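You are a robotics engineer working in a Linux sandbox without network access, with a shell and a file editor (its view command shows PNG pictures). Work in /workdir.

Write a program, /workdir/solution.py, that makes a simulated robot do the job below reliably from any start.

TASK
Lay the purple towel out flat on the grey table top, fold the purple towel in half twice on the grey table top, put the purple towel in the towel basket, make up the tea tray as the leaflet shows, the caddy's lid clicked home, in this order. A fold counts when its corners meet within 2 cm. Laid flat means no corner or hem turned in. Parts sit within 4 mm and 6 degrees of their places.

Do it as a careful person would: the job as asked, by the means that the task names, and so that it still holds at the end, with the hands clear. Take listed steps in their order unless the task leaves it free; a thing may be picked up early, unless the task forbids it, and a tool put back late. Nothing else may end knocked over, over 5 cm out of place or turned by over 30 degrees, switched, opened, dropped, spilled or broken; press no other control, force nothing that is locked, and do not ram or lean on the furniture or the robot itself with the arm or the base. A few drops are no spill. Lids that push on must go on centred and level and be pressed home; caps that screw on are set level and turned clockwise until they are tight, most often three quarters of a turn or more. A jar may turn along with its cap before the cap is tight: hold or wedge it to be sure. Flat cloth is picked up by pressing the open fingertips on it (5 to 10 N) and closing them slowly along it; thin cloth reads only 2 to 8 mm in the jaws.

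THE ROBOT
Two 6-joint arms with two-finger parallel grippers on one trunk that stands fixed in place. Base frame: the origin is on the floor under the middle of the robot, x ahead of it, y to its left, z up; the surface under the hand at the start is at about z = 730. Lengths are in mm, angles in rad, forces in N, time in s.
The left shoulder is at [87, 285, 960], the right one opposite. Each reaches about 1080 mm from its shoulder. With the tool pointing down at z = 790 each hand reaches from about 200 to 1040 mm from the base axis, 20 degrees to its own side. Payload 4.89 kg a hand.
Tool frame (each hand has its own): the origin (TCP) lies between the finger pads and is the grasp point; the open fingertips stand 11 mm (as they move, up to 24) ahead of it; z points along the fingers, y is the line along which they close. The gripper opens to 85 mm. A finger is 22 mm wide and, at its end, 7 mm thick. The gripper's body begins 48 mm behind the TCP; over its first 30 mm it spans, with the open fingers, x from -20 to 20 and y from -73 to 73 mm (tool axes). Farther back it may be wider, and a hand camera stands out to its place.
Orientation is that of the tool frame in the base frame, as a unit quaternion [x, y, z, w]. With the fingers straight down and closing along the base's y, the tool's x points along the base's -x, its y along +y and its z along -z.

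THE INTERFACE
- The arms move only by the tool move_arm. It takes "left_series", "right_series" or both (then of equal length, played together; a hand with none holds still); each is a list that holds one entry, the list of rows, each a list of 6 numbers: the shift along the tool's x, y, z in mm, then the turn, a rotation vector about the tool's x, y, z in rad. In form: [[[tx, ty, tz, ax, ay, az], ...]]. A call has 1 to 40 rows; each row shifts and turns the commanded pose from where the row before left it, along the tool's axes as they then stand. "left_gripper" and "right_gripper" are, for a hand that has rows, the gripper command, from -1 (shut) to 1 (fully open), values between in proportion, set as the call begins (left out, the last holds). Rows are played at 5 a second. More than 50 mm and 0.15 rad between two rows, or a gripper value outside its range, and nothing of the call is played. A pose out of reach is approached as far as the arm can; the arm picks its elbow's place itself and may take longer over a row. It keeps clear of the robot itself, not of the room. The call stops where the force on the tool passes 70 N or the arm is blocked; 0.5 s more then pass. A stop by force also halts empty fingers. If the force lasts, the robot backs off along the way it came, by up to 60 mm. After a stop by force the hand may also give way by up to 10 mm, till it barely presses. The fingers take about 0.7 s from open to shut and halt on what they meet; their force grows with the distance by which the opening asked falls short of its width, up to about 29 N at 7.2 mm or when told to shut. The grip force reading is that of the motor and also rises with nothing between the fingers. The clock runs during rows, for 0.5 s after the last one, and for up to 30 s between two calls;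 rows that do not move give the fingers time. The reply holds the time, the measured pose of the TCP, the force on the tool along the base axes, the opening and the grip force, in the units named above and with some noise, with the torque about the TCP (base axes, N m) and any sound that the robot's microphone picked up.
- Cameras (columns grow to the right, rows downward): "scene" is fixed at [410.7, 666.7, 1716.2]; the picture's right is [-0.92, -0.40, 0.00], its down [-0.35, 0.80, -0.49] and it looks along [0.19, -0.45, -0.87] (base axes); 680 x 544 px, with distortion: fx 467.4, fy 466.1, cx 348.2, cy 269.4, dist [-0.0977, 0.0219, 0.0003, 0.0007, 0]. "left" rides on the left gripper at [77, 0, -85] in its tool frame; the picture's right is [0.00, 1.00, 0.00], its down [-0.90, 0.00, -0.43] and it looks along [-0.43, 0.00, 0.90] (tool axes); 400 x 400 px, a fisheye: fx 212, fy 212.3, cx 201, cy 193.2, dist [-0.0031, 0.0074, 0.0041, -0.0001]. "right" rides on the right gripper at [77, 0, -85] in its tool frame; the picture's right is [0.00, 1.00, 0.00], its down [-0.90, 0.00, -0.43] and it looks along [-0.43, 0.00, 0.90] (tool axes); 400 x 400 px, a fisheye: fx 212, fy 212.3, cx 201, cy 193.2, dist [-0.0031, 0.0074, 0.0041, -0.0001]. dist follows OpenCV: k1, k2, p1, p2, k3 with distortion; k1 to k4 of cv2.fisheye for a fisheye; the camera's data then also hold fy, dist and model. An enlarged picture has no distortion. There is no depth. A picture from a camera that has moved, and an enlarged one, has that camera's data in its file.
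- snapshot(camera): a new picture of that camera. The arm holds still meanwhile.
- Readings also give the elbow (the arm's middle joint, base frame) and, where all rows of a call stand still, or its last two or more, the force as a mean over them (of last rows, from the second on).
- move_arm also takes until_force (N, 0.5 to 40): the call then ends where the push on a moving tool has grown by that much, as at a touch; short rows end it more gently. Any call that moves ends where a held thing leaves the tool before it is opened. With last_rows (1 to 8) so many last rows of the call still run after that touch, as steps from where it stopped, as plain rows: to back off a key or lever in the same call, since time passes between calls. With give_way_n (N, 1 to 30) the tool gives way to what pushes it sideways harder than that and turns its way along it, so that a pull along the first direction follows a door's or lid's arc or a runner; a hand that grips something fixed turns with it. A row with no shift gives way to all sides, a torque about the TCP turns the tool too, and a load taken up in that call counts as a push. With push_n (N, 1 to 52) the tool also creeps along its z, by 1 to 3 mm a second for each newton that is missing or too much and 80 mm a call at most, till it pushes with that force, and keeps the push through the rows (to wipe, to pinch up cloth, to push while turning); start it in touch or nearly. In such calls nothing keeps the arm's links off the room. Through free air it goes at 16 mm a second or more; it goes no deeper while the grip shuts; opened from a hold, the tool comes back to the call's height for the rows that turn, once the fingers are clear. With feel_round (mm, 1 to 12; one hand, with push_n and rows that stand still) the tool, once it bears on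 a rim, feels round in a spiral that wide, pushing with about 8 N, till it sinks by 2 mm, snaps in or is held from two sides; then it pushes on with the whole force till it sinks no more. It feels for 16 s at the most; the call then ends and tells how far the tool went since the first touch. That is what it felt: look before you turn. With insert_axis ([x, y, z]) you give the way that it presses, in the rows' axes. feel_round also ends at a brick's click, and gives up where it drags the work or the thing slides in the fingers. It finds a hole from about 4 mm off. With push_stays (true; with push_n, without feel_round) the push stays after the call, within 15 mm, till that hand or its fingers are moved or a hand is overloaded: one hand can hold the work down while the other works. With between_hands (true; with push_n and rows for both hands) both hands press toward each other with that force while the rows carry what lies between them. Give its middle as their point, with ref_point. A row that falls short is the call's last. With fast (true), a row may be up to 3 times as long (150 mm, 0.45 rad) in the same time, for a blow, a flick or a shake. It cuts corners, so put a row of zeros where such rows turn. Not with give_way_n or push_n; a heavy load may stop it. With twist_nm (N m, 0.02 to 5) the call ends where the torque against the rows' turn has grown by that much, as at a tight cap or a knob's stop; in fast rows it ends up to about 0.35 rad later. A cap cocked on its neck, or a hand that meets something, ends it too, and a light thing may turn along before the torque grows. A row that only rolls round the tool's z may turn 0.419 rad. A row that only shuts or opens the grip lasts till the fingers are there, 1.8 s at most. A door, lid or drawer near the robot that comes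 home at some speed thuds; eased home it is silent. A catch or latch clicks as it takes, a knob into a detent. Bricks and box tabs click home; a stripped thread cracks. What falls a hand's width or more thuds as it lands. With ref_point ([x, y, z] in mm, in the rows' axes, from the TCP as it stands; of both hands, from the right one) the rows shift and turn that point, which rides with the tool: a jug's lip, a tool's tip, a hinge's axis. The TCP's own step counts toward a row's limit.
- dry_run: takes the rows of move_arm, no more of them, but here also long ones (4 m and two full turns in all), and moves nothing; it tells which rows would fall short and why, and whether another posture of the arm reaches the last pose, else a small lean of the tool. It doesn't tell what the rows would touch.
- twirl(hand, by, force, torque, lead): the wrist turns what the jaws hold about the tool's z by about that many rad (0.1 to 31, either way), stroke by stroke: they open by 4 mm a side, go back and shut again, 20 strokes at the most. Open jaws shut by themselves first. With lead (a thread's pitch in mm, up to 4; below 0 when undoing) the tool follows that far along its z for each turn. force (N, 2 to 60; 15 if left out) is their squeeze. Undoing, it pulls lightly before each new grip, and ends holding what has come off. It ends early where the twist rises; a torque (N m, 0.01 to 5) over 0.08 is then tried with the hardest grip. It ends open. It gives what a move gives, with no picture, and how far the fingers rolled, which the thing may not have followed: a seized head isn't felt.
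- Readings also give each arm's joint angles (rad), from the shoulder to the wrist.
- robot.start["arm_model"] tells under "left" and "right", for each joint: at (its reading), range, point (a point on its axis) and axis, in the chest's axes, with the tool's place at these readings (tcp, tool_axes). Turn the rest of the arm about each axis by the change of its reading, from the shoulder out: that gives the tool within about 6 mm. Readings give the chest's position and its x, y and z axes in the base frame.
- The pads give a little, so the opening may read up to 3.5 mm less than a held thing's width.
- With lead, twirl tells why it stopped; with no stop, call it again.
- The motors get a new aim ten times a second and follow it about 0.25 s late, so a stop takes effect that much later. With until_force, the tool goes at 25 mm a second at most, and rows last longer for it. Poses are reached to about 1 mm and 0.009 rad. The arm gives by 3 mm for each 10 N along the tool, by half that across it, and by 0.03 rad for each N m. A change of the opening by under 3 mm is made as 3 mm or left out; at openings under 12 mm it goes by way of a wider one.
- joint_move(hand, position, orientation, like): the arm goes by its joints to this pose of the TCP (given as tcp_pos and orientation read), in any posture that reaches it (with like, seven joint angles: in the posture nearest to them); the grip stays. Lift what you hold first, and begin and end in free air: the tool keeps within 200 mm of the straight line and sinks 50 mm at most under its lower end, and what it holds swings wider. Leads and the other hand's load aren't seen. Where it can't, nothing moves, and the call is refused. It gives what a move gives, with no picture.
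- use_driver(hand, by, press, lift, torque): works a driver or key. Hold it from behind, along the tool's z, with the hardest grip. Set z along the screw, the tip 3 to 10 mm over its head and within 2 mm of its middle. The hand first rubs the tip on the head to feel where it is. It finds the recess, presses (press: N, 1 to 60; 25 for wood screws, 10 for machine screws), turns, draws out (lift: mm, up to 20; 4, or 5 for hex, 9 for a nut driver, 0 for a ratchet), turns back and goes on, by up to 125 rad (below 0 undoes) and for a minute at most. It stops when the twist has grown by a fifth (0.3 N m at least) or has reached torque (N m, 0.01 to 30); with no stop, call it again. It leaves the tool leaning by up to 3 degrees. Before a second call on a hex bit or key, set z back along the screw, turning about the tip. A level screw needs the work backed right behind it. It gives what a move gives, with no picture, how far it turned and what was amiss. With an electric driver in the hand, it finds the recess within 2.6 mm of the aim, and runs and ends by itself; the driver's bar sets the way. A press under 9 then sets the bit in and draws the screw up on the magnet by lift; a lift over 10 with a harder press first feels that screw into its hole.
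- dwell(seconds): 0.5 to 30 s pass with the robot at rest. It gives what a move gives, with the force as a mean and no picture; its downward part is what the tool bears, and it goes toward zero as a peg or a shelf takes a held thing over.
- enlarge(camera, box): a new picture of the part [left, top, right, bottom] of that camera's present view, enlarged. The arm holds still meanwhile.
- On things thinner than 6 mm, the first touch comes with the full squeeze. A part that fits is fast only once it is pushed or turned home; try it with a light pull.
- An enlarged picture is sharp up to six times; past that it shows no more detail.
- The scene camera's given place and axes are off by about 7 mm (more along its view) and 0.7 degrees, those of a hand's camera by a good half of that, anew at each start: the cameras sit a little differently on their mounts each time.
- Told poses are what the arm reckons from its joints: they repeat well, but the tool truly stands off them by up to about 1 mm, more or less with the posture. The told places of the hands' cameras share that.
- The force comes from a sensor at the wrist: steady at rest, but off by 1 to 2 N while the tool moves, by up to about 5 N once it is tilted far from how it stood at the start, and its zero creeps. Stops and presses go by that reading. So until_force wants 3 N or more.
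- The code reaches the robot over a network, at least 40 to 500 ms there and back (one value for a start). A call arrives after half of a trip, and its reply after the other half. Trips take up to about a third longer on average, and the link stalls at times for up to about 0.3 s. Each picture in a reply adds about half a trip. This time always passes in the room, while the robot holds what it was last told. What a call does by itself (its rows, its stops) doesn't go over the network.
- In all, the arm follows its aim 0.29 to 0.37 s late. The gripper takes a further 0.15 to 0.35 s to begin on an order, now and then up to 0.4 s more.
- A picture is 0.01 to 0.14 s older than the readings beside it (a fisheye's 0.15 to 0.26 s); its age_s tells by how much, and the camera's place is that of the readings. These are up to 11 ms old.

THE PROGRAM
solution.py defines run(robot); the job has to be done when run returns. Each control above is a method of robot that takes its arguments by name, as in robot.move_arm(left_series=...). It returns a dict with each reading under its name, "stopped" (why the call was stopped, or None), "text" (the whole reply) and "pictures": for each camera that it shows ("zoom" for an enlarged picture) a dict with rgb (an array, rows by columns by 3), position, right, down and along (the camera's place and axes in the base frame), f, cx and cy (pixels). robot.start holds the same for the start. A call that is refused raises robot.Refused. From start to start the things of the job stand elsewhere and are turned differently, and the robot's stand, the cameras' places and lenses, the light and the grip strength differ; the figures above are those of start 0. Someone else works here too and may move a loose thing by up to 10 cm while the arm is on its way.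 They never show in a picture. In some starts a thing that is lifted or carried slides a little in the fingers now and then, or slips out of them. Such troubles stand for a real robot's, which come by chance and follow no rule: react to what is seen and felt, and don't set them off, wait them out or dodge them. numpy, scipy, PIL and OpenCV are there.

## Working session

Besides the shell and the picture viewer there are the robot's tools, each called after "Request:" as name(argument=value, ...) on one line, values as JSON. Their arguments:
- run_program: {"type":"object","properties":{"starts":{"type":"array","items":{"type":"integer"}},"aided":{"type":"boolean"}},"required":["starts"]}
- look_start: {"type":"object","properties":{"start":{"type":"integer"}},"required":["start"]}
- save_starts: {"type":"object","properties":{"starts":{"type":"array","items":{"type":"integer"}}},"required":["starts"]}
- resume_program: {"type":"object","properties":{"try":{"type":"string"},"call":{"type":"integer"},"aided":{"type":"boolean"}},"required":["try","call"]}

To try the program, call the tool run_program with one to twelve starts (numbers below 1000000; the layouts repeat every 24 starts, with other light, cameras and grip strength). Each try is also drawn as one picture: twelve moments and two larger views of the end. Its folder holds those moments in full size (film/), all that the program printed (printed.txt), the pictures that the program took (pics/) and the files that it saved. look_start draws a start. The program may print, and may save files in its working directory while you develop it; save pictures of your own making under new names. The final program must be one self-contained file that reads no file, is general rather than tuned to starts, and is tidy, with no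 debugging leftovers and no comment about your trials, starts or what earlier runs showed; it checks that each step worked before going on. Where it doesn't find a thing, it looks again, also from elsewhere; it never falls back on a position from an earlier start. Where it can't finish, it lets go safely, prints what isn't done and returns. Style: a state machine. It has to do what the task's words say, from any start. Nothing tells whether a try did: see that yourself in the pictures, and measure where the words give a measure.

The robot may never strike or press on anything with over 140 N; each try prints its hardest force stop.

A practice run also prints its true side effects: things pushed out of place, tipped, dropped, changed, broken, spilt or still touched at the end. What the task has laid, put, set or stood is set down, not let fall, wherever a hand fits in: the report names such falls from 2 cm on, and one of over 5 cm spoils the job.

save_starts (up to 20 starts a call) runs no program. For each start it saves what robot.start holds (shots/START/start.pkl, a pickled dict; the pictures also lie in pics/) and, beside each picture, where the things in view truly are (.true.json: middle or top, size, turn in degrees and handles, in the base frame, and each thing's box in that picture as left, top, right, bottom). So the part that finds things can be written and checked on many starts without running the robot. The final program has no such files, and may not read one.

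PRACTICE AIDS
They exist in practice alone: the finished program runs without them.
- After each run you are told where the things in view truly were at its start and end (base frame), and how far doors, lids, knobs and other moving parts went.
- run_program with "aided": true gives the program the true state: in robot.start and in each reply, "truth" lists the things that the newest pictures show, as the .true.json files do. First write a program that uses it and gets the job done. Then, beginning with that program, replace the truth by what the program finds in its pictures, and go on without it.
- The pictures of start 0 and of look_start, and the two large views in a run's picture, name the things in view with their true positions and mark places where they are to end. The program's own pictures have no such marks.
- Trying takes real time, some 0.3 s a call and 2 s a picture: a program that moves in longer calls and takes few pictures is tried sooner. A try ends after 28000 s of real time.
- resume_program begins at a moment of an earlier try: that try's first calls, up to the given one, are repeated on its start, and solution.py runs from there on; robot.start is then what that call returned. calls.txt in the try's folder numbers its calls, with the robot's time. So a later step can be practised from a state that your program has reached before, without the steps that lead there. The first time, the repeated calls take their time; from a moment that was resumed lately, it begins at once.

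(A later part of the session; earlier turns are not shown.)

```bash
cd /workdir; cat src/b_rig.py; cat src/g_job.py
```

```text
# -------------------------------------------------------------------- robot

class Arm:
    """What one arm can reach without changing its posture."""

    ROLL_LIMIT = 166.0

    def __init__(self, side, start):
        model = start["arm_model"][side]
        point, axis = np.array(model["point"]), np.array(model["axis"])
        across = axis[1]

        def in_plane(vector):
            return np.linalg.norm(vector - across * (vector @ across))

        self.base = point[0] + start["chest position"]
        self.offset = (point[5] - point[0]) @ across
        self.span = in_plane(point[3] - point[1]) + in_plane(point[4] - point[3])
        self.wrist_link = abs((point[6] - point[5]) @ axis[5])
        self.hand_length = abs((model["tcp"] - point[5]) @ axis[6])
        self.right_limit = -520.0

    def posture(self, pose):
        """The forearm's far end, the normal of the arm's plane and the wrist's roll."""
        axes = tool_axes(pose)
        wrist = pose[:3] - self.hand_length * axes[:, 2] - self.base
        sine = np.clip(self.offset / np.hypot(*wrist[:2]), -1, 1)
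        across = at_height(heading(bearing(wrist) - np.degrees(np.arcsin(sine)) + 90), 0.0)
        outward = unit(np.cross(axes[:, 2], across))
        roll = np.degrees(np.arctan2(-axes[:, 1] @ outward, -axes[:, 0] @ outward))
        return wrist - self.wrist_link * outward - self.offset * across, across, roll

    def reaches(self, pose, spare=10.0):
        forearm, across, roll = self.posture(pose)
        return bool(178 < np.linalg.norm(forearm) < self.span - spare
                    and abs(roll) < self.ROLL_LIMIT
                    and abs(tool_axes(pose)[:, 2] @ across) < 0.85
                    and self.base[1] + forearm[1] > self.right_limit)

    def within(self, pose):
        """The pose, drawn in toward the shoulder as far as the arm is too short for it."""
        inward = at_height(unit(self.base[:2] - pose[:2]), 0.0)
        while np.linalg.norm(self.posture(pose)[0]) > self.span - 6 and distance(pose, self.base) > 400:
            pose = shifted(pose, inward * 3)
        return pose

    def unwound(self, pose):
        """The same pose, its yaw counted the way the wrist gets there."""
        _, across, roll = self.posture(pose)
        natural = bearing(across) - 90 + roll
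        pose = np.array(pose, float)
        pose[3] = natural + wrap(pose[3] - natural)
        return pose


class Rig:
    """Moves, grips and pictures, in poses of the base frame."""

    SAFE_Z = 885.0
    VIEW_BIAS = 5.0

    def __init__(self, robot):
        self.robot = robot
        self.reading = robot.start
        self.snaps = 0
        self.arms = {side: Arm(side, robot.start) for side in SIDES}
        self.lenses = {side: robot.start["pictures"][side] for side in SIDES}
        self.mounts = {side: np.zeros(6) for side in SIDES}
        self.greys = {side: None for side in SIDES}
        self.rest_poses = {"left": np.array([370.0, 520, 1020, 0, 0, 0]),
                           "right": np.array([370.0, -380, 1020, 0, 0, 0])}
        self.camera_axes = {side: tool_axes(self.pose(side)).T @ View(self.lenses[side]).axes
                            for side in SIDES}
        # Rows start from the commanded pose, which the measured one misses by a little.
        self.aims = {side: self.pose(side) for side in SIDES}

    def pose(self, side):
        axes = Rotation.from_quat(self.reading[side + "_orientation"]).as_matrix()
        return self.arms[side].unwound(pose_from(self.reading[side + "_tcp_pos"], axes))

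    def width(self, side):
        return self.reading[side + "_grip_width"]

    def squeeze(self, side):
        return self.reading[side + "_grip_force"]

    def force(self, side):
        return np.array(self.reading[side + "_contact_force"])

    def move(self, paths, speed=220.0, grip=None, wait=0, **options):
        """Lead each hand through its poses, in step. True if a touch ended the move."""
        paths = {side: [self.arms[side].within(pose) for pose in poses] for side, poses in paths.items()}
        for _ in range(2):
            if self._play(paths, speed, grip, wait, options):
                return True
            paths = {side: poses[-1:] for side, poses in paths.items()
                     if poses and np.linalg.norm(self.pose(side)[:3] - poses[-1][:3]) > 20}
            if not paths or "push_n" in options:
                return False
            NOTE("ASTRAY", {side: (self.pose(side), poses[-1]) for side, poses in paths.items()})
        raise Trouble(f"the {min(paths)} hand fell short of its goal")

    def _play(self, paths, speed, grip, wait, options):
        tracks = {side: [self.aims[side]] for side in paths}
        for goals in zip(*paths.values()):
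            legs = {side: self.arms[side].unwound(goal) - tracks[side][-1]
                    for side, goal in zip(paths, goals)}
            count = max(max(np.linalg.norm(leg[:3]) * 5 / speed,
                            (abs(leg[3]) + np.linalg.norm(leg[4:])) / 8, 1)
                        for leg in legs.values())
            count = int(np.ceil(count))
            for side, leg in legs.items():
                origin = tracks[side][-1]
                tracks[side] += [origin + leg * (i + 1) / count for i in range(count)]
        series = {side: self._rows(track) + [[0.0] * 6] * wait for side, track in tracks.items()}
        for first in range(0, len(next(iter(series.values()))), 40):
            call = dict(options)
            for side, rows in series.items():
                call[side + "_series"] = [rows[first:first + 40]]
                if grip is not None:
                    call[side + "_gripper"] = float(np.clip(2 * grip / FULL_OPEN - 1, -1, 1))
            self.reading = self.robot.move_arm(**call)
            self.snaps += "heard: snap" in self.reading["text"]
            stopped = self.reading["stopped"]
            for side, track in tracks.items():
                aim, pose = track[min(first + 40, len(track) - 1)], self.pose(side)
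                astray = np.linalg.norm(pose - aim) > 4 or stopped or "push_n" in options
                self.aims[side] = pose if astray else aim
            if stopped and ("feel_round" in options and "it sank" in stopped
                            or "until_force" in options and "as was asked" in stopped):
                return True
            if stopped:
                raise (Slip if "left the tool" in stopped else Trouble)(stopped)
        return False

    @staticmethod
    def _rows(track):
        rows = []
        for here, there in zip(track, track[1:]):
            axes = tool_axes(here)
            turn = Rotation.from_matrix(axes.T @ tool_axes(there)).as_rotvec()
            rows.append([float(v) for v in (*(axes.T @ (there[:3] - here[:3])), *turn)])
        return rows

    def go(self, side, *poses, **options):
        return self.move({side: list(poses)}, **options)

    def grip(self, sides, width, wait=3, **options):
        self.move({side: [] for side in sides}, grip=width, wait=wait, **options)

    def travel(self, goals, **options):
        """Take empty hands to poses, passing over everything on the table."""
        paths = {}
        for side, goal in goals.items():
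            here = self.pose(side)
            paths[side] = [with_height(here, max(here[2], self.SAFE_Z)),
                           with_height(goal, max(goal[2], self.SAFE_Z)), goal]
        self.move(paths, **options)

    def rest(self, *sides):
        away = {side: self.rest_poses[side] for side in sides
                if np.linalg.norm(self.pose(side)[:3] - self.rest_poses[side][:3]) > 30}
        if away:
            self.travel(away)

    def withdraw(self):
        """Ease the fingers of a low hand open and draw it out upward."""
        for side in SIDES:
            pose = self.pose(side)
            if pose[2] < self.SAFE_Z - 5:
                self.grip([side], self.width(side) + 12)
                pose = backed_off(pose, 25)
                self.go(side, pose, with_height(pose, self.SAFE_Z + 25), speed=100)

    def make_way(self, side, *poses):
        """Send the other hand to its rest if it is near where this one is going."""
        other = self.pose(OTHER[side])
        if min(SIGN[side] * (pose[1] - other[1]) for pose in (self.pose(side), *poses)) < 420:
            self.rest(OTHER[side])

    def view_pose(self, side, target, height, offset=(0.0, 0.0)):
        """A pose whose camera looks on a point from as nearly above as the arm allows."""
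        arm = self.arms[side]
        inward = np.sign(self.rest_poses[side][1] * 0.5 - target[1])
        steps = [(back, aside) for back in range(0, 440, 30) for aside in range(0, 330, 40)]
        for back, aside in sorted(steps, key=lambda step: np.hypot(*step)):
            aside *= inward
            camera = np.array([target[0] - back + offset[0], target[1] + aside + offset[1],
                               TABLE_Z + height])
            lean, roll = np.degrees(np.arctan2(target[:2] - camera[:2], height))
            pose = np.array([*camera, 0, lean - self.VIEW_BIAS, roll / 2])
            pose = shifted(pose, -tool_axes(pose) @ CAMERA_ON_TOOL)
            if arm.reaches(pose):
                return pose
        raise Trouble("no place to look from")

    def picture(self, side, target, radius):
        """An enlarged picture of what lies within a radius of a point."""
        pose = self.pose(side)
        axes = tool_axes(pose)
        lens = View(self.lenses[side])
        lens.position, lens.axes = pose[:3] + axes @ CAMERA_ON_TOOL, axes @ self.camera_axes[side]
        middle = lens.project(target)
        size = lens.rgb.shape[0]
        half = lens.focal[0] * np.arctan(radius / np.linalg.norm(target - lens.position))
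        half = int(np.clip(half, size / 12, size / 3))
        left, top = (int(v) for v in np.clip(middle - half, 0, size - 2 * half))
        reply = self.robot.enlarge(camera=side, box=[left, top, left + 2 * half, top + 2 * half])
        return self.view(side, reply["pictures"]["zoom"])

    def view(self, side, picture):
        return View(picture, self.mounts[side], self.greys[side])

    def nearer(self, point):
        return min(SIDES, key=lambda side: distance(self.arms[side].base, point))

    def look(self, side, target, radius, height, offset=(0.0, 0.0)):
        target = at_height(target, TABLE_Z + 15)
        pose = self.view_pose(side, target, height, offset)
        self.make_way(side, pose)
        self.travel({side: pose}, grip=FULL_OPEN, wait=2)
        return self.picture(side, target, radius)


# ----------------------------------------------------------------------- job

class Job:
    """The state machine: each state does one step, checks it and names the next state."""

    MOST_VISITS = {"survey": 16, "make_room": 40, "spread": 30, "turn_pad": 6, "assemble": 45, "recover": 30}

    def __init__(self, robot):
        self.rig, self.world = Rig(robot), World()
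        self.surveyor = Surveyor(self.rig, self.world)
        self.planner = Planner(self.rig, self.world)
        self.mover = Mover(self.rig, self.world)
        self.towel = Towel(self.rig, self.world)
        self.failures = (Trouble, robot.Refused, ArithmeticError, LookupError, ValueError, cv2.error)
        self.corners = None
        self.tray_home = None
        self.stowed = False
        self.visits = Counter()

    def run(self, state="survey"):
        while state:
            self.visits[state] += 1
            if self.visits[state] > self.MOST_VISITS.get(state, 60):
                print(f"Giving up: too many tries at '{state}'.")
                break
            STATE(self, state)
            try:
                state = getattr(self, state)()
            except Replan as reason:
                print(f"Planning anew: {reason}.")
            except self.failures as reason:
                print(f"Trouble in '{state}': {reason}.")
                NOTE("TROUBLE", state, reason, TRACE(reason))
                state = "recover"
        self.finish()

    # States

    def survey(self):
        missing = self.surveyor.survey()
        NOTE("missing", missing)
        if self.stowed:
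            return "return_tray"
        if "towel" in missing:
            raise Trouble("the towel was not found")
        return "make_room"

    def make_room(self):
        """Clear the folding place, one part at a time, and slide the tray aside if need be."""
        world, towel = self.world, self.towel
        towel.look(towel.middle())
        towel.zone, shift = self.choose_folding_place()
        NOTE("zone", towel.zone, shift)
        hand = towel.landing()[-1]

        def gap(points):
            return np.min([box_gap(points, towel.zone, 0, np.full(2, TOWEL_SIDE / 2)) - 48,
                           -depth_inside(world.towel, points[:, :2]) - 35, self.tray_lane(points, shift),
                           segment_gap(points, hand, backed_off(hand, 150)) - 50], 0)

        self.clear(gap)
        if shift:
            self.surveyor.measure_tray()
            if self.tray_home is None:
                self.tray_home = world.tray
            self.mover.slide_tray(shift)
            self.surveyor.measure_tray()
        return self.judge_towel(towel.middle())

    def judge_towel(self, centre):
        """Look at the towel and name the state that it needs next."""
        self.towel.look(centre)
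        self.corners = self.towel.corners()
        tidy = self.corners is not None and self.towel.tidy(self.corners)
        if forced := JUDGED(self, tidy):
            return forced
        if not tidy:
            return "spread"
        if self.towel.in_basket():
            self.stowed = True
            return "return_tray"
        if not (self.towel.folds or self.towel.by_hem) and self.visits["smooth"] < 3:
            return "smooth"
        if self.towel.folds < 2:
            return ("fold_first", "fold_second")[self.towel.folds]
        inward = self.towel.open_corner(self.corners)[1]
        return "stow" if abs(bearing(inward) - Towel.PAD_BEARING) < 20 else "turn_pad"

    def spread(self):
        return self.judge_towel(self.towel.spread())

    def smooth(self):
        """Pinched corners stay curled; laying the towel out once more, by a hem, takes that out."""
        return self.spread()

    def fold_first(self):
        self.towel.fold_first(self.corners)
        return self.judge_towel(self.corners.T @ [3, 3, 1, 1] / 8)

    def fold_second(self):
        self.towel.fold_second(self.corners)
        return self.judge_towel(self.corners.T @ [3, 1, 1, 3] / 8)

    def turn_pad(self):
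        return self.judge_towel(self.towel.turn_pad(self.corners))

    def stow(self):
        self.world.basket = self.surveyor.measure("basket", self.world.basket)
        self.towel.stow(self.corners)
        return self.judge_towel(self.world.basket[:2])

    def return_tray(self):
        world = self.world
        self.surveyor.measure_tray()
        if self.tray_home is not None:
            shift = self.tray_home[1] - world.tray[1]
            if abs(shift) > 12:
                self.clear(lambda points: self.tray_lane(points, shift))
                self.mover.slide_tray(shift)
                return "return_tray"
            self.tray_home = None
        return "assemble"

    def assemble(self):
        """Make one move toward the leaflet's next step."""
        world, planner = self.world, self.planner
        step = next((step for step in LEAFLET if not world.seated(step)), None)
        if step is None:
            return "inspect"
        seat = world.seat(step)
        parts = sorted((part for part in world.loose_parts() if upright(part.kind) == step.kind),
                       key=lambda part: distance(part.place, seat))
        if not parts:
            raise Trouble(f"the {step.kind} was not found")
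        self.clear(lambda points: box_gap(points, world.tray, world.tray[3], TRAY_HALF - 12))
        move = first(planner.to_seat(part, seat) for part in parts)
        if move and move.part.kind in LYING:
            NOTE("stand up", move.part.kind, move.part.place, move.side, move.grasp.at(move.part.place))
            self.mover.stand_up(move)
            return "assemble"
        if move:
            NOTE("seat", move.part.kind, move.part.place, move.side, move.grasp.at(move.part.place), move.target)
            self.mover.seat(move, step)
            move.part.step = step
            self.surveyor.measure_tray()
            self.surveyor.check_seat(move.part)
            return "assemble"
        move = first(planner.to_spot(part, seat=seat) for part in parts) or first(map(planner.away_from, parts))
        if move is None:
            raise Trouble(f"the {step.kind} cannot be reached")
        NOTE("relay", move.part.kind, move.part.place, move.side, move.grasp.at(move.part.place), move.target)
        self.mover.park(move)
        return "assemble"

    def inspect(self):
        """A last look at the finished tray."""
        if not all(map(self.world.seated, LEAFLET)):
            return "assemble"
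        self.surveyor.measure_tray()
        for part in self.world.top_parts():
            self.surveyor.check_seat(part)
        return None

    def recover(self):
        """Put down whatever is held and take the hands out, so that the table can be read anew."""
        for step in (self.towel.lay_down, self.mover.put_back, self.rig.withdraw):
            try:
                step()
            except self.failures as reason:
                print(f"Trouble while recovering: {reason}.")
        self.towel.holders, self.mover.holding = [], None
        return "survey"

    def finish(self):
        self.recover()
        try:
            self.rig.rest(*SIDES)
        except self.failures as reason:
            print(f"The hands did not reach their rest: {reason}.")
        undone = ["the towel"] * (not self.stowed) + [step.kind for step in LEAFLET if not self.world.seated(step)]
        print("Not done: " + ", ".join(undone) + "." if undone else "The job is done.")

    # Helpers

    def choose_folding_place(self):
        """Where the towel will lie flat, and how far the tray has to make room for it."""
        world, half = self.world, np.full(2, TOWEL_SIDE / 2)
        x = world.front + Towel.NEAR_HEM + half[0]
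        tray, basket = wall_discs(world.tray, TRAY_HALF, 20), wall_discs(world.basket, BASKET_HALF, 28)
        away = np.sign(world.tray[1] - world.basket[1])
        choices = []
        for shift, y in product(away * np.arange(0, 200, 10), np.arange(world.right + 200, world.left - 200, 5)):
            zone = np.array([x, y])
            spare = min(box_gap(tray[:, :2] + [0, shift], zone, 0, half).min() - 22,
                        box_gap(basket, zone, 0, half).min() - 42)
            far_corners = {side: np.array([x + half[0], y + SIGN[side] * half[1], 760, 0, 0, 0]) for side in SIDES}
            if spare > -12 and all(self.rig.arms[side].reaches(pose) for side, pose in far_corners.items()):
                crowd = sum(box_gap(part.place, zone, 0, half) < 78 for part in world.loose_parts())
                cost = 100 * (shift != 0) + abs(shift) + 12 * crowd - 3 * min(spare, 12) - 10 * min(spare, 0)
                choices.append((cost, y, shift))
        if not choices:
            raise Trouble("there is no room to spread the towel")
        _, y, shift = min(choices)
        return np.array([x, y]), shift

    def tray_lane(self, points, shift):
        """How far points are from what the tray and the hand need to slide by a shift."""
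        tray = self.world.tray
        if not shift:
            return anywhere(points)
        gaps = [box_gap(points, tray[:2] + [0, shift * share], tray[3], TRAY_HALF) - 12 for share in (0.5, 1)]
        hand = tray[:2] + [0, shift + np.sign(shift) * 120]
        return np.min([*gaps, np.linalg.norm(points[:, :2] - hand, axis=1) - 60], 0)

    def clear(self, gap):
        """Park the loose parts that reach into a region, given by the distance from it."""
        for _ in range(len(LEAFLET) + 1):
            in_the_way = [part for part in self.world.loose_parts() if (gap(part.discs()) < part.discs()[:, 2]).any()]
            if not in_the_way:
                return
            in_the_way.sort(key=lambda part: -part.place[1])
            move = first(plan(part, lambda points: gap(points) - 8)
                         for plan in (self.planner.to_spot, self.planner.away_from) for part in in_the_way)
            if move is None:
                break
            NOTE("park", move.part.kind, move.part.place, move.side, move.grasp.at(move.part.place), move.target)
            self.mover.park(move)
        raise Trouble(f"the {in_the_way[0].kind} cannot be moved out of the way")


def run(robot):
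    Job(robot).run()
```

```bash
cd /workdir; cat src/dev.py; cat exp/full.py; cat exp/st2.py; cat tmp/smoke.py; cat tmp/judge.py; head -c 2500 tmp/e085.txt; ls -t tmp | head -30; ls -t runs | head -10
```

```text
# ======================= DEV ONLY =======================
import json, os, pickle, time, sys
def start_no():
    try: return int(os.getcwd().split('start')[-1])
    except Exception: return 0
LOG=open('log.txt','a') if 'runs' in os.getcwd() else sys.stdout
def log(*a):
    np.set_printoptions(precision=1,suppress=True,linewidth=200)
    print(*a,file=LOG,flush=True)
class Spy:
    """wraps robot: logs calls, keeps truth"""
    def __init__(s,robot):
        s.robot=robot; s.start=robot.start; s.Refused=robot.Refused; s.truth={}; s.n=s.n0=0; s.note(robot.start); s.t0=time.time()
    def note(s,r):
        L=r.get('truth') or []
        for n in {t['name'] for t in L}:
            new=[t for t in L if t['name']==n]
            if n=='celadon cup' and len(new)==1 and n in s.truth:
                old=sorted(s.truth[n],key=lambda t:distance(t['centre'],new[0]['centre']))
                if len(old)==2: new=new+old[1:]
                elif distance(old[0]['centre'],new[0]['centre'])>50: new=new+old
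            s.truth[n]=new
    def __getattr__(s,name):
        f=getattr(s.robot,name)
        def g(**k):
            r=f(**k); s.n+=1; s.note(r); s.last=r
            if name=='move_arm':
                for h in SIDES:
                    if h+'_series' in k:
                        p=pose_from(r[h+'_tcp_pos'],Rotation.from_quat(r[h+'_orientation']).as_matrix())
                        log(f"   #{s.n} {r['clock']} {h[0]} {np.round(p,1).tolist()} F{r[h+'_contact_force']} w{r[h+'_grip_width']} g{r[h+'_grip_force']} j{r[h+'_joint angles'][6]*57.3:.0f}",{a:b for a,b in k.items() if not a.endswith(('series','gripper'))} or '',(r['stopped'] or '')[:90],[l[:300] for l in r['text'].split('\n') if l.split(':')[0] not in r] or '')
            else: log(f'   #{s.n} {name} {k}')
            return r
        return g
def keep(name,view,**extra):
    with open(name+'.pkl','wb') as f: pickle.dump(dict(picture={k:v for k,v in view.picture.items() if k!='rgb'},png=cv2.imencode('.png',view.rgb)[1],**extra),f)
def NOTE(*a): log('  *',*[round(float(x),2) if isinstance(x,(float,np.floating)) else x for x in a])
NAMES={'teapot':'clay teapot','strainer':'tea strainer','teapot lid':'clay teapot lid','caddy':'copper caddy','inner lid':'inner caddy lid','outer lid':'outer caddy lid','cup':'celadon cup','sweet':'wrapped sweet','tray':'lacquer tea tray','basket':'towel basket'}
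def true_place(spy,kind,near):
    L=spy.truth.get(NAMES[upright(kind)])
    if not L: return None
    t=min(L,key=lambda t:distance(t['centre'],near)); c=np.array(t['centre'][:2],float)
    if kind=='teapot': c-=turned([-10,-21.5],t['yaw'])
    return np.array([*c,t['foot_top_z'][0],t['yaw'],t['tilt']])
KN=[0]
def KEEP(view,outline): KN[0]+=1; keep(f'towel{KN[0]}',view,outline=outline,grey=view.grey,position=view.position,axes=view.axes)
TUNES={}
def TUNE(k,v): return TUNES.get(k,v)
def towel_truth(spy,label):
    t=spy.truth['purple towel'][0]; k=np.array(t['own_corners']); log('TOWEL',label,k.astype(int).tolist(),t['lies_open'],t['top_z']); return k
def world_errors(spy,world):
    for kind,p in [('tray',world.tray),('basket',world.basket)]+[(q.kind,q.place) for q in world.parts]:
        t=true_place(spy,kind,p)
        if t is not None: log('  err',kind,p,t[:2]-p[:2],round(wrap(t[3]-p[3],90 if kind=='basket' else 360),1) if kind in('tray','basket','teapot','sweet') else '')
def dump_state(job,name='state.pkl'):
    w=job.world; d={k:v for k,v in vars(w).items() if k!='parts'}
    d['parts']=[(p.kind,p.place,None if p.step is None else [i for i,s in enumerate(LEAFLET) if s is p.step][0]) for p in w.parts]
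    pickle.dump((d,job.rig.mounts,job.rig.greys,job.towel.zone,job.tray_home,job.towel.folds,job.stowed,job.corners,[job.towel.loose_corner]),open(name,'wb'))
def load_state(job,state):
    d,job.rig.mounts,job.rig.greys,job.towel.zone,job.tray_home,job.towel.folds,job.stowed,job.corners=state[:8]; job.towel.loose_corner=state[8][0] if len(state)>8 and state[8] and state[8][0] is not None else np.zeros(2)
    vars(job.world).update(d); job.world.parts=[Part(k,np.array(p),None if i is None else LEAFLET[i]) for k,p,i in d['parts']]
    job.rig.arms['right'].right_limit=job.world.right+30; job.surveyor.calibrated=set(SIDES)

SPY=[None]
def spread_of(k): return max(distance(a,b) for a in k for b in k)
def STATE(job,state):
    spy=SPY[0]
    if spy.n-spy.n0>TUNE('calls',750): raise RuntimeError('dev call limit')
    log(f'=== {state} call {spy.n} real {time.time()-spy.t0:.0f}')
    if job.world.tray is not None:
        try: dump_state(job,f'state{spy.n}.pkl')
        except Exception as e: log('dump',e)
def JUDGED(job,tidy):
    spy=SPY[0]
    if 'purple towel' in spy.truth:
        t=spy.truth['purple towel'][0]; k=np.array(t['own_corners'])
        log('TOWEL folds',job.towel.folds,'ok' if tidy else 'BAD','spread %.0f'%spread_of(k),k.astype(int).tolist(),t['lies_open'],t['top_z'])
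    if tidy and job.towel.folds==TUNE('undo',-1):
        TUNES['undo']=-1; log('UNDO'); return 'spread'
    if tidy and not job.towel.folds and job.towel.spreads<TUNE('respread',0): return 'spread'
    if not tidy and TUNE('skip',0) and (job.towel.spreads>=TUNE('skip',0) or job.towel.overhang()<40):
        log('SKIP towel'); job.stowed=True; return 'return_tray'
def KEEP_PART(view,part,seat,found):
    KN[0]+=1; spy=SPY[0]; t=true_place(spy,part.kind,seat); tt=true_place(spy,'tray',seat)
    keep(f'part{KN[0]}',view,kind=part.kind,seat=seat,found=found,true=t,grey=view.grey,position=view.position,axes=view.axes)
    if t is not None and tt is not None:
        s=local_point(tt[:4],(*part.step.seat,0)); log('PART',part.kind,'true off',t[:2]-s[:2],'z',t[2],'yaw',round(wrap(t[3]-tt[3]),1),'tilt',t[4],'tray err',tt[:2]-SPY[1].world.tray[:2])
def resumed(robot):
    spy=Spy(robot); spy.n=spy.n0=CALL0
    pics={h:spy.snapshot(camera=h)['pictures'][h] for h in SIDES}
    r=spy.move_arm(left_series=[[[0.]*6]],right_series=[[[0.]*6]])
    spy.start={**r,'pictures':pics,'arm_model':MODEL}
    job=Job(spy); SPY[:]=[spy,job]; load_state(job,SAVED); return spy,job
def dev_run(robot,at=None):
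    import traceback
    if at: spy,job=resumed(robot)
    else: spy=Spy(robot); job=Job(spy); SPY[:]=[spy,job]
    job.MOST_VISITS={**job.MOST_VISITS,'survey':TUNE('surveys',5)}
    if TUNE('only','')=='tray': job.stowed=True
    if TUNE('only','')=='towel': job.return_tray=lambda: None
    try: job.run(*([at] if at else []))
    except Exception: log(traceback.format_exc()); print(traceback.format_exc())
    log('real',time.time()-spy.t0)
def KEEP_FAIL(view,kind,place):
    KN[0]+=1; keep(f'fail{KN[0]}',view,kind=kind,place=place,grey=view.grey,position=view.position,axes=view.axes); log('saved fail',KN[0])
def TRUE_OFF(kind,expected,pose):
    t=true_place(SPY[0],kind,expected)
    return '' if t is None else ('true',turned(t[:3]-expected[:3],-pose[3]),'tilt',t[4])

def shot(spy,side,name,target=None,radius=60):
    rig=SPY[1].rig
    v=rig.picture(side,np.array(target,float),radius); cv2.imwrite(name+'.png',np.ascontiguousarray(v.rgb[...,::-1])); return v
def rel(spy,label):
    t=spy.truth['purple towel'][0]; k=np.array(t['own_corners'])
    log('CORNERS',label,'spread %.0f'%spread_of(k),k[0].astype(int).tolist(),(k[1:]-k[0]).astype(int).tolist(),t['lies_open'],t['top_z'],'mid',t['centre']); return k
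def peek(spy,label):
    spy.snapshot(camera='scene'); return rel(spy,label)
def watch(side,target,az,dist,elev):
    rig=SPY[1].rig
    cam=np.array(target,float)-dist*np.array([*(heading(az)*np.cos(np.radians(elev))),-np.sin(np.radians(elev))])
    pose=np.array([*cam,az,90-elev-25.5,0]); pose=shifted(pose,-tool_axes(pose)@CAMERA_ON_TOOL)
    log('watch',pose,rig.arms[side].reaches(pose)); rig.travel({side:pose},grip=85,wait=3)
def TRACE(e):
    import traceback
    return '' if isinstance(e,Trouble) else 'UNEXPECTED '+traceback.format_exc()

def FLIP_SLIP(towel,arcs):
    if TUNE('slip_fold',0)==towel.folds+1:
        TUNES['slip_fold']=0; rig=towel.rig; log('FORCED SLIP')
        rig.move({s:a[1:TUNE('slip_at',6)] for s,a in arcs.items()}); s=TUNE('slip_side','right'); rig.grip([s],25); rig.grip([s],0); raise Slip('forced')
def run(robot):
    TUNES.update(surveys=5,skip=4,calls=800)
    dev_run(robot)
def run(robot): trial(robot,land=(25,25,10,-10,-25,-25,25),stations=((150,252),(150,165),(118,116),(76,73),(38,42),(0,22),(0,22)),direction=52)
from fake import *
from tds import items
class Stop(BaseException): pass
f=Fake(4,False); f.enlarge=lambda **k: (_ for _ in ()).throw(Stop())
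try: solution.run(f)
except Stop: print('reached first picture')
for V in ({},dict(iron=32,end_roll=0)):
    solution.TUNES.update(V)
    for it in items(('066',)):
        if it['name'] in ('199:14','201:8','202:2'):
            run=it['f'].split('/')[3]
            calls=[int(l.split()[3]) for l in open(f'/workdir/runs/{run}/log.txt') if l.startswith('=== spread')]
            f,job=mk(run,calls[0],4,False); f.r['left_grip_force']=f.r['right_grip_force']=25; T=job.towel; T.view=it['v']; job.world.towel=it['o']; T.spreads=it['n']; print(T.spread())
    f,job=mk('048_start92',157,4,False); job.towel.fold_first(job.corners)
    f,job=mk('048_start92',169,4,False); job.towel.fold_second(job.corners)
    f,job=mk('048_start92',197,4,False); job.towel.turn_pad(job.corners); job.towel.stow(job.corners); print('ok')
"""end states: start | towel corners | tray | teapot | strainer | lid | caddy | outer | cup | cup | sweet"""
import sys,numpy as np
sys.path.insert(0,'/workdir')
def turned(p,a): c,s=np.cos(np.radians(a)),np.sin(np.radians(a)); return np.array(p,float)@np.array([[c,s],[-s,c]])
w=lambda a:(a+180)%360-180
for l in open(sys.argv[1]):
    if not l.strip(): continue
    f=[np.array(x.split(),float) for x in l.split('|')]
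    n,k,tray,pot,st,lid,cad,out,c1,c2,sw=f; k=k.reshape(4,2)
    off=lambda p,s: np.linalg.norm(turned(p[:2]-tray[:2],-tray[2])-s)
    potc=pot[:2]-turned([-10,-21.5],pot[2])
    cups=min(max(off(a,(15,-50)),off(b,(80,-35))) for a,b in((c1,c2),(c2,c1)))
    print(int(n[0]),'towel %.0f'%max(np.linalg.norm(a-b) for a in k for b in k),'pot %.1f %+.0f'%(off(potc,(-45,22)),w(pot[2]-tray[2])),'strainer %.1f lid %.1f caddy %.1f outer %.1f cups %.1f sweet %.1f %+.0f'%(off(st,(-45,22)),off(lid,(-45,22)),off(cad,(66,42)),off(out,(66,42)),cups,off(sw,(-62,-60)),w(sw[2]-tray[2])))
2412|697 -444 694 -444 703 -454 708 -450|598 268 -94|602 321 -89|624 310|623 311|636 200|636 200|547 256|557 191|543 335 -94
2413|693 -362 688 -360 696 -353 699 -346|609 298 -100|618 352 -97|638 338|637 339|639 225|639 225|557 291|561 225|559 368 -100
2414|651 -343 651 -347 652 -344 664 -347|644 295 -86|640 350 -85|662 341|662 340|691 231|691 231|595 276|615 212|581 352 -86
2415|662 -443 659 -442 661 -423 673 -432|558 312 -98|568 367 -100|587 352|586 352|591 241|591 241|507 304|511 238|507 382 -99
2416|749 -332 747 -329 763 -332 758 -322|694 455 -103|706 509 -104|725 494|726 494|720 381|720 381|642 385|641 452|648 529 -103
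2417|670 -266 667 -269 657 -281 665 -278|614 451 100|624 394 98|600 402|600 402|562 509|562 509|661 474|634 536|685 399 101
2418|718 -275 715 -274 718 -273 721 -287|561 337 -92|564 393 -94|584 381|584 382|601 270|601 270|511 324|523 259|504 402 -92
2419|711 -262 710 -259 710 -270 716 -273|684 486 86|679 431 86|658 442|658 442|646 555|646 555|723 563|734 497|739 419 86
2420|679 -371 681 -375 683 -375 693 -371|597 420 -96|603 473 -93|623 462|624 462|632 351|632 351|553 345|546 410|545 487 -97
2421|738 -317 739 -308 748 -309 751 -325|683 387 84|678 332 84|658 344|657 344|648 457|648 457|726 463|735 397|736 319 85
2422|795 -331 793 -331 797 -317 802 -313|645 475 104|658 421 104|634 426|633 425|589 529|589 529|691 501|660 561|718 429 104
2423|788 -273 784 -266 792 -263 801 -264|663 454 -88|663 510 -90|684 499|683 498|708 390|708 390|631 372|614 437|600 513 -88
reg3.py
a.png
reg2.py
reg.py
why2.py
opt.py
reach.py
bk.py
ts085c.png
ts085b.png
ts085a.png
e085.txt
tidy1.py
before_tidy.py
rect.py
mc.py
v.py
callof.py
model.py
sb.png
sa.png
towelsheet.py
s2402.png
sheet.py
e073.txt
judge.py
shade.png
shade.py
pa.py
fa.py
090_start2413
089_start2413
088_start2413
087_start2413
086_start2413
085_start2417
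085_start2415
085_start2420
085_start2421
085_start2423
```

```bash
cd /workdir/tmp; cat reg3.py; timeout 100 python3 reg3.py | tail -50; cat ../exp/stowbase.py
```

```text
import re,glob,numpy as np,ast
R=[]
for run in ('069','070','071','072'):
  for f in sorted(glob.glob(f'/workdir/runs/{run}_*/log.txt')):
    true=None
    for l in open(f):
        m=re.match(r'\s+\* tidy\? 0 (\[\[.*?\]\])',l)
        if m: v0=np.array(ast.literal_eval(m[1]))
        m=re.match(r'\s+\* tidy\? 1 (\[\[.*?\]\]) \[(.*?)\]',l)
        if m: v1=np.array(ast.literal_eval(m[1])); sides=np.array(m[2].split(),float)
        m=re.match(r'TOWEL folds 0 ok spread \d+ (\[\[.*?\]\])',l)
        if m: true=np.array(ast.literal_eval(m[1]))[:,:2]; v1=None
        m=re.match(r'TOWEL folds 1 (\w+) spread \d+ (\[\[.*?\]\])',l)
        if m and true is not None and v1 is not None:
            k=np.array(ast.literal_eval(m[2]))[:,:2]; c=true-true.mean(0)
            o=[(c@s).argmax() for s in ((-1,1),(-1,-1),(1,-1),(1,1))]
            for h,far,near in (('l',3,0),('r',2,1)):
                e=k[o[far]]-k[o[near]]
                R.append((int(e[0]),int(e[1]),h,float(v0[near,0]-v1[near,0]),float(sides[3 if h=='l' else 1]),m[1],int(k[o[near],0]-true[o[near],0])))
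            true=None
for r in sorted(R):
    if r[0]<-5 or r[0]>9: print(r)
(-12, 10, 'r', 7.0, 156.1, 'ok', 4)
(-12, 14, 'r', 2.0, 157.0, 'ok', 8)
(-11, 3, 'l', 5.0, 157.4, 'ok', 5)
(-11, 8, 'r', 7.0, 156.8, 'ok', 1)
(-11, 11, 'r', 4.0, 158.2, 'ok', 5)
(-11, 12, 'r', 4.0, 157.7, 'ok', 8)
(-11, 16, 'r', 2.0, 156.2, 'ok', 8)
(-10, 6, 'l', 10.0, 158.0, 'ok', -1)
(-10, 8, 'r', 1.0, 156.5, 'ok', 4)
(-10, 9, 'r', 8.0, 157.6, 'ok', 1)
(-10, 10, 'r', 2.0, 155.0, 'ok', 7)
(-10, 13, 'r', -2.0, 154.7, 'ok', 10)
(-10, 15, 'r', -3.0, 150.1, 'ok', 10)
(-9, 2, 'l', 7.0, 156.0, 'ok', 0)
(-9, 6, 'l', 1.0, 156.1, 'BAD', 5)
(-9, 11, 'r', 3.0, 157.5, 'ok', 5)
(-8, 1, 'l', -2.0, 154.8, 'ok', 10)
(-8, 2, 'l', 5.0, 156.0, 'ok', 3)
(-8, 7, 'r', 7.0, 158.9, 'ok', 2)
(-8, 14, 'r', 5.0, 159.2, 'ok', 4)
(-7, 2, 'l', 8.0, 159.1, 'BAD', 0)
(-7, 4, 'r', 2.0, 157.7, 'ok', 3)
(-7, 6, 'r', -1.0, 157.5, 'ok', 6)
(-7, 12, 'r', 1.0, 157.6, 'ok', 4)
(-7, 12, 'r', 6.0, 156.0, 'ok', 0)
(-6, 7, 'r', 3.0, 159.0, 'ok', 2)
(11, 5, 'l', -4.0, 157.5, 'ok', 1)
(11, 5, 'l', -4.0, 158.9, 'ok', 1)
(11, 9, 'l', -6.0, 156.2, 'ok', 1)
(11, 11, 'l', -8.0, 155.1, 'ok', 3)
(12, 4, 'l', -3.0, 159.1, 'ok', 2)
(12, 12, 'l', -7.0, 158.2, 'BAD', 3)
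(12, 12, 'r', -1.0, 159.0, 'ok', -1)
(13, 3, 'l', -11.0, 156.1, 'ok', 8)
(13, 8, 'l', 1.0, 160.5, 'ok', -3)
(14, 5, 'l', -7.0, 159.1, 'ok', 3)
(15, 7, 'l', -7.0, 161.9, 'ok', 4)
(16, 7, 'r', -2.0, 160.6, 'ok', 1)
(16, 10, 'l', -5.0, 163.5, 'ok', 2)
(22, 0, 'l', -29.0, 132.1, 'BAD', 18)
(23, 4, 'l', -16.0, 139.5, 'BAD', 10)
(53, 5, 'r', 5.0, 129.5, 'BAD', -8)
(54, 5, 'l', -4.0, 147.1, 'ok', 2)
(69, 9, 'r', -3.0, 150.0, 'ok', 3)
(74, 0, 'r', 11.0, 142.8, 'BAD', -15)
(81, 7, 'r', 8.0, 141.4, 'BAD', -7)
(82, 40, 'r', -1.0, 144.0, 'BAD', 0)
(85, 34, 'r', -5.0, 147.0, 'BAD', 3)
(90, 36, 'r', 9.0, 145.5, 'BAD', -10)
(90, 42, 'r', 8.0, 145.1, 'BAD', -8)
def setup(robot):
    spy=Spy(robot)
    pics={h:spy.snapshot(camera=h)['pictures'][h] for h in SIDES}
    r=spy.move_arm(left_series=[[[0.]*6]],right_series=[[[0.]*6]])
    spy.start={**r,'pictures':pics,'arm_model':MODEL}
    job=Job(spy); SPY[:]=[spy,job]; tw=job.towel
    spy.snapshot(camera='scene'); t=spy.truth['purple towel'][0]; k=np.array(t['own_corners'])[:,:2]
    b=(spy.truth.get('towel basket') or spy.truth.get('chaki basket'))
    job.world.basket=np.array([*b[0]['centre'][:2],730,b[0]['yaw']]) if b else np.array(BASKET,float)
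    u=unit(np.array(t['centre'][:2])-k.mean(0)); A,B=turned(u,45),turned(u,-45)
    corner=A*((k@A).min()-2)+B*((k@B).min()-2)
    tw.folds=2; tw.open_corner=lambda c:(corner,u)
    return spy,job,tw,job.rig,corner,u
def pk(label,u=None):
    spy=SPY[0]; spy.snapshot(camera='scene')
    if not any(t['name']=='purple towel' for t in spy.last.get('truth',[])): print(label,'unseen'); return
    t=spy.truth['purple towel'][0]; k=np.array(t['own_corners']); rig=SPY[1].rig; p=rig.pose('right')
    if u is None: u=unit(np.array(t['centre'][:2])-k[:,:2].mean(0))
    M=np.array([[*u,0],[*turned(u,90),0],UP]); tip=p[:3]+tool_axes(p)[:,2]*tips_ahead(rig.width('right'))
    print(f"{label:9s} spread {spread_of(k):4.1f} c3-tip",((k[3]-tip)@M.T).round().astype(int).tolist(),'z3',round(k[3,2]),'c0..2-c3',((k[:3]-k[3])@M.T).round().astype(int).tolist(),'w',rig.width('right'),'mid',np.round(t['centre']).tolist(),f'{time.time()-spy.t0:.0f}s')
def trial(robot,lift=(30,25,25,25),land=(25,)*6,direction=-38,pinch=(76,62,12,16),stations=((150,252),(150,165),(118,116),(76,73),(38,42),(0,22)),after=None):
    spy,job,tw,rig,corner,u=setup(robot); side='right'; basket=job.world.basket
    rig.rest('left')
    tw.pinch_hems({side:(corner,-u,bearing(u)-90)},*pinch)
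    way=[tip_pose(at_height(corner+u*ahead,TABLE_Z+height),12,bearing(u)-90,0,roll) for (ahead,height),roll in zip(((65,28),(72,68),(90,138),(100,248)),lift)]
    path=[tip_pose(at_height(basket[:2]+heading(direction)*(ahead-58),TABLE_Z+height),12,direction-90,0,roll) for (ahead,height),roll in zip(stations,land)]
    print('short',[round(distance(p,rig.arms[side].within(p))) for p in way+path],'w',rig.width(side))
    rig.go(side,*way,speed=100,wait=3)
    rig.go(side,path[0],speed=130,wait=3)
    rig.go(side,*path[1:],speed=80,wait=1)
    rig.grip([side],30)
    clear=backed_off(rig.pose(side),55); tw.lift_off({side:[clear,shifted(clear,UP*60)]}); pk('end')
    if after: after(spy,job,tw,rig,heading(direction))
BASKET=(757,-280,730,-173)
```

```bash
cd /workdir/tmp; cat reg2.py; timeout 100 python3 reg2.py | tail -40; cat ../exp/st1.py 2>/dev/null; ls -t ../exp | head -5; cat ../runs/089_start2413/printed.txt; grep -n "def run" -A3 ../runs/089_start2413/solution.py | tail -5
```

```text
import re,glob,numpy as np,ast
np.set_printoptions(precision=2,suppress=True,linewidth=200)
rows=[]
for run in ('070','071','072'):
  for f in sorted(glob.glob(f'/workdir/runs/{run}_*/log.txt')):
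    L=open(f).read().split('\n'); true=None; w=[]
    tn=ast.literal_eval(next(l for l in L if l.startswith('TUNES'))[6:])
    for i,l in enumerate(L):
        m=re.match(r'TOWEL folds 0 ok spread \d+ (\[\[.*?\]\])',l)
        if m: true=np.array(ast.literal_eval(m[1]))[:,:2]; w=[]
        m=re.search(r'#\d+ [\d.]+ ([lr]) \[(.*?)\].* w([\d.]+) g([\d.]+)',l)
        if m and true is not None: w.append((m[1],np.array(m[2].split(','),float),float(m[3]),float(m[4])))
        m=re.match(r'TOWEL folds 1 \w+ spread \d+ (\[\[.*?\]\])',l)
        if m and true is not None:
            k=np.array(ast.literal_eval(m[1]))[:,:2]; c=true-true.mean(0)
            o=[(c@s).argmax() for s in ((-1,1),(-1,-1),(1,-1),(1,1))]
            for h,far,near in (('l',3,0),('r',2,1)):
                held=[x for x in w if x[2]<12 and x[0]==h]; land=held[-1]; pin=[x for x in held if x[1][0]>land[1][0]+100][-1]
                e=k[o[far],0]-k[o[near],0]
                if abs(e)<32 and abs(k[o[near],0]-true[o[near],0])<12:
                    rows.append((run+h+str(round(land[1][5])//5*5 if 0 else tn.get('t1',''))  ,e,e-(land[1][0]-true[o[near],0]),land[2],land[3],pin[2],pin[3],true[o[far],0]-pin[1][0],tn.get('f1'+h)))
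            true=None
for r in sorted(rows): print(r[0],np.array(r[1:-1],float),r[-1])
G=sorted({r[0] for r in rows}); A=np.array([[r[0]==g for g in G] for r in rows],float); D=np.array([r[1:-1] for r in rows],float)
weak=lambda g:(g<12)*1.
for name,X in dict(none=np.zeros((len(D),0)),land=D[:,2:3],land_weak=np.c_[D[:,2],weak(D[:,3])],land_g=np.c_[D[:,2],np.log(D[:,3])],pin=D[:,4:5],pin_weak=np.c_[D[:,4],weak(D[:,5])],both=np.c_[D[:,2],D[:,4],weak(D[:,3])],pos=np.c_[D[:,2],weak(D[:,3]),D[:,6]]).items():
    M=np.c_[A,X-(3.5 if 0 else 0)]; b=np.linalg.lstsq(M,D[:,0],rcond=None)[0]; res=D[:,0]-M@b
    print(name,'sd %.1f'%np.sqrt((res**2).sum()/(len(D)-M.shape[1])),b[len(G):],dict(zip(G,b.round(1).tolist())))
071r35 [-25.  -36.4   4.1  27.6   4.1  27.8  22.6] 29
071r35 [-17.  -28.    3.6  28.7   4.8   8.6  18.4] 29
071r35 [-14.  -24.5   3.2  42.7   3.6  43.   20.1] 29
071r35 [-12.  -24.9   3.6  36.1   3.6  35.6  19.8] 29
071r35 [-12.  -23.2   3.2  22.7   4.   22.6  23.6] 29
071r35 [-11.  -26.8   2.8  38.1   3.2  38.2  20.2] 29
071r35 [-11.  -24.1   3.1  42.8   3.5  43.7  20.2] 29
071r35 [ -7.  -18.3   3.   22.9   4.2  23.1  28.2] 29
072l [ -8.  -36.6   4.8   5.9   5.1   7.1  16.2] None
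072l [ -3.  -30.3   4.4  20.7   4.8  20.4  17.1] None
072l [  3.  -23.2   2.9  36.4   3.1  36.1  18.1] None
072l [  4.  -22.2   2.7  36.3   2.7  36.8  16.8] None
072l [  6.  -22.1   3.   39.3   3.3  39.   17.1] None
072l [  7.  -20.7   2.3  42.9   3.2  43.2  16.5] None
072l [  8.  -20.4   2.9  19.9   4.1  19.1  15.2] None
072l [ 11.  -19.1   2.4  40.6   3.1  40.3  15.9] None
072l [ 11.  -17.1   2.9  31.7   4.8   4.2  16.8] None
072l [ 11.  -16.4   2.7  26.9   3.6  26.9  17.1] None
072l [ 11.  -14.6   2.7  20.3   3.6  19.9  16.4] None
072l [ 14.  -11.9   2.9  20.4   4.1  21.1  15.5] None
072r [-16.  -38.8   3.3  39.    3.7  38.6  20.4] None
072r [-13.  -34.3   4.4   5.    5.1   6.7  25.8] None
072r [-12.  -33.7   3.6  35.7   3.9  35.6  20.6] None
072r [-11.  -34.5   3.3  26.9   3.9  26.5  18.5] None
072r [-11.  -34.5   5.6  13.1   5.6  13.   21.9] None
072r [-10.  -35.2   3.9  20.4   3.9  21.5  26.1] None
072r [-10.  -32.8   4.9   8.8   4.9   9.1  17.7] None
072r [ -8.  -32.1   3.8  32.7   3.8  32.8  24. ] None
072r [ -7.  -28.6   3.6  19.4   4.3  12.8  19.1] None
072r [ -5.  -28.2   3.7   7.6   4.1   8.5  22.6] None
072r [ -4.  -26.6   3.7  40.6   3.7  40.6  20.1] None
072r [  5.  -14.9   2.9  20.8   3.5  20.9  17.7] None
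none sd 7.3 [] {'070l': 5.6, '070r': 2.4, '071l': 5.7, '071l35': -2.1, '071r': -22.0, '071r35': -13.6, '072l': 6.3, '072r': -8.5}
land sd 6.7 [-3.45] {'070l': 19.0, '070r': 15.7, '071l': 18.8, '071l35': 9.2, '071r': -5.6, '071r35': -2.1, '072l': 16.8, '072r': 4.9}
land_weak sd 6.1 [-5.73  8.71] {'070l': 24.5, '070r': 23.3, '071l': 24.5, '071l35': 14.5, '071r': 5.2, '071r35': 5.4, '072l': 23.0, '072r': 11.6}
land_g sd 6.1 [-5.94 -4.49] {'070l': 40.5, '070r': 39.4, '071l': 41.0, '071l35': 30.6, '071r': 20.0, '071r35': 21.7, '072l': 38.9, '072r': 27.8}
pin sd 7.0 [-2.43] {'070l': 15.9, '070r': 12.4, '071l': 15.5, '071l35': 7.1, '071r': -10.4, '071r35': -4.2, '072l': 15.5, '072r': 1.7}
pin_weak sd 6.7 [-4.31  6.57] {'070l': 20.7, '070r': 19.2, '071l': 20.9, '071l35': 11.8, '071r': -1.5, '071r35': 2.2, '072l': 21.5, '072r': 8.0}
both sd 6.1 [-7.46  1.93  8.93] {'070l': 23.0, '070r': 22.1, '071l': 23.3, '071l35': 12.7, '071r': 4.3, '071r35': 3.7, '072l': 20.9, '072r': 10.2}
pos sd 6.1 [-5.57  8.37 -0.19] {'070l': 27.6, '070r': 26.9, '071l': 27.3, '071l35': 17.4, '071r': 8.6, '071r35': 9.1, '072l': 25.7, '072r': 15.2}
BASKET=(757,-280,730,-173)
def run(robot):
    spy,job,tw,rig,corner,u=setup(robot); side='right'
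    pk('before'); path=tw.landing(); d=heading(path[0][3]+90)
    rig.rest('left')
    brush=tw.brush
    def b2(paths,**o):
        brush(paths,**o); pk('close %d'%o.get('grip',-1),u)
    tw.brush=b2
    tw.pinch_hems({side:(corner,-u,bearing(u)-90)},76,62,12,16)
    tw.brush=brush
    pk('pinched',u)
    way=[tip_pose(at_height(corner+u*ahead,TABLE_Z+height),12,bearing(u)-90,0,roll) for ahead,height,roll in ((65,28,30),(72,68,25),(90,138,25),(100,248,25))]
    rig.go(side,*way,speed=100,wait=3); pk('lifted',u)
    rig.go(side,path[0],speed=130,wait=3); pk('over',d)
    rig.go(side,*path[1:],speed=80,wait=1); pk('laid',d)
    rig.grip([side],30); pk('opened',d)
    clear=backed_off(rig.pose(side),55); tw.lift_off({side:[clear,shifted(clear,UP*60)]}); pk('end')
st2.py
stowbase.py
st1.py
probe5.py
probe4.py
short [0, 0, 0, 0, 0, 0, 0, 0, 0, 0, 0] w 11.2
end       spread 14.3 c3-tip [-10, 4, -128] z3 737 c0..2-c3 [[-14, -3, 0], [-14, 2, 11], [-3, 0, 26]] w 30.5 mid [759.0, -276.0, 746.0] 120s
2370-    Job(robot).run()
2371-# ======================= DEV ONLY =======================
2372-import json, os, pickle, time, sys
--
2536:def run(robot): trial(robot,land=(25,25,15,5,-5,-5,25),stations=((150,252),(150,165),(118,116),(76,73),(38,42),(0,22),(0,22)),direction=52)
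```

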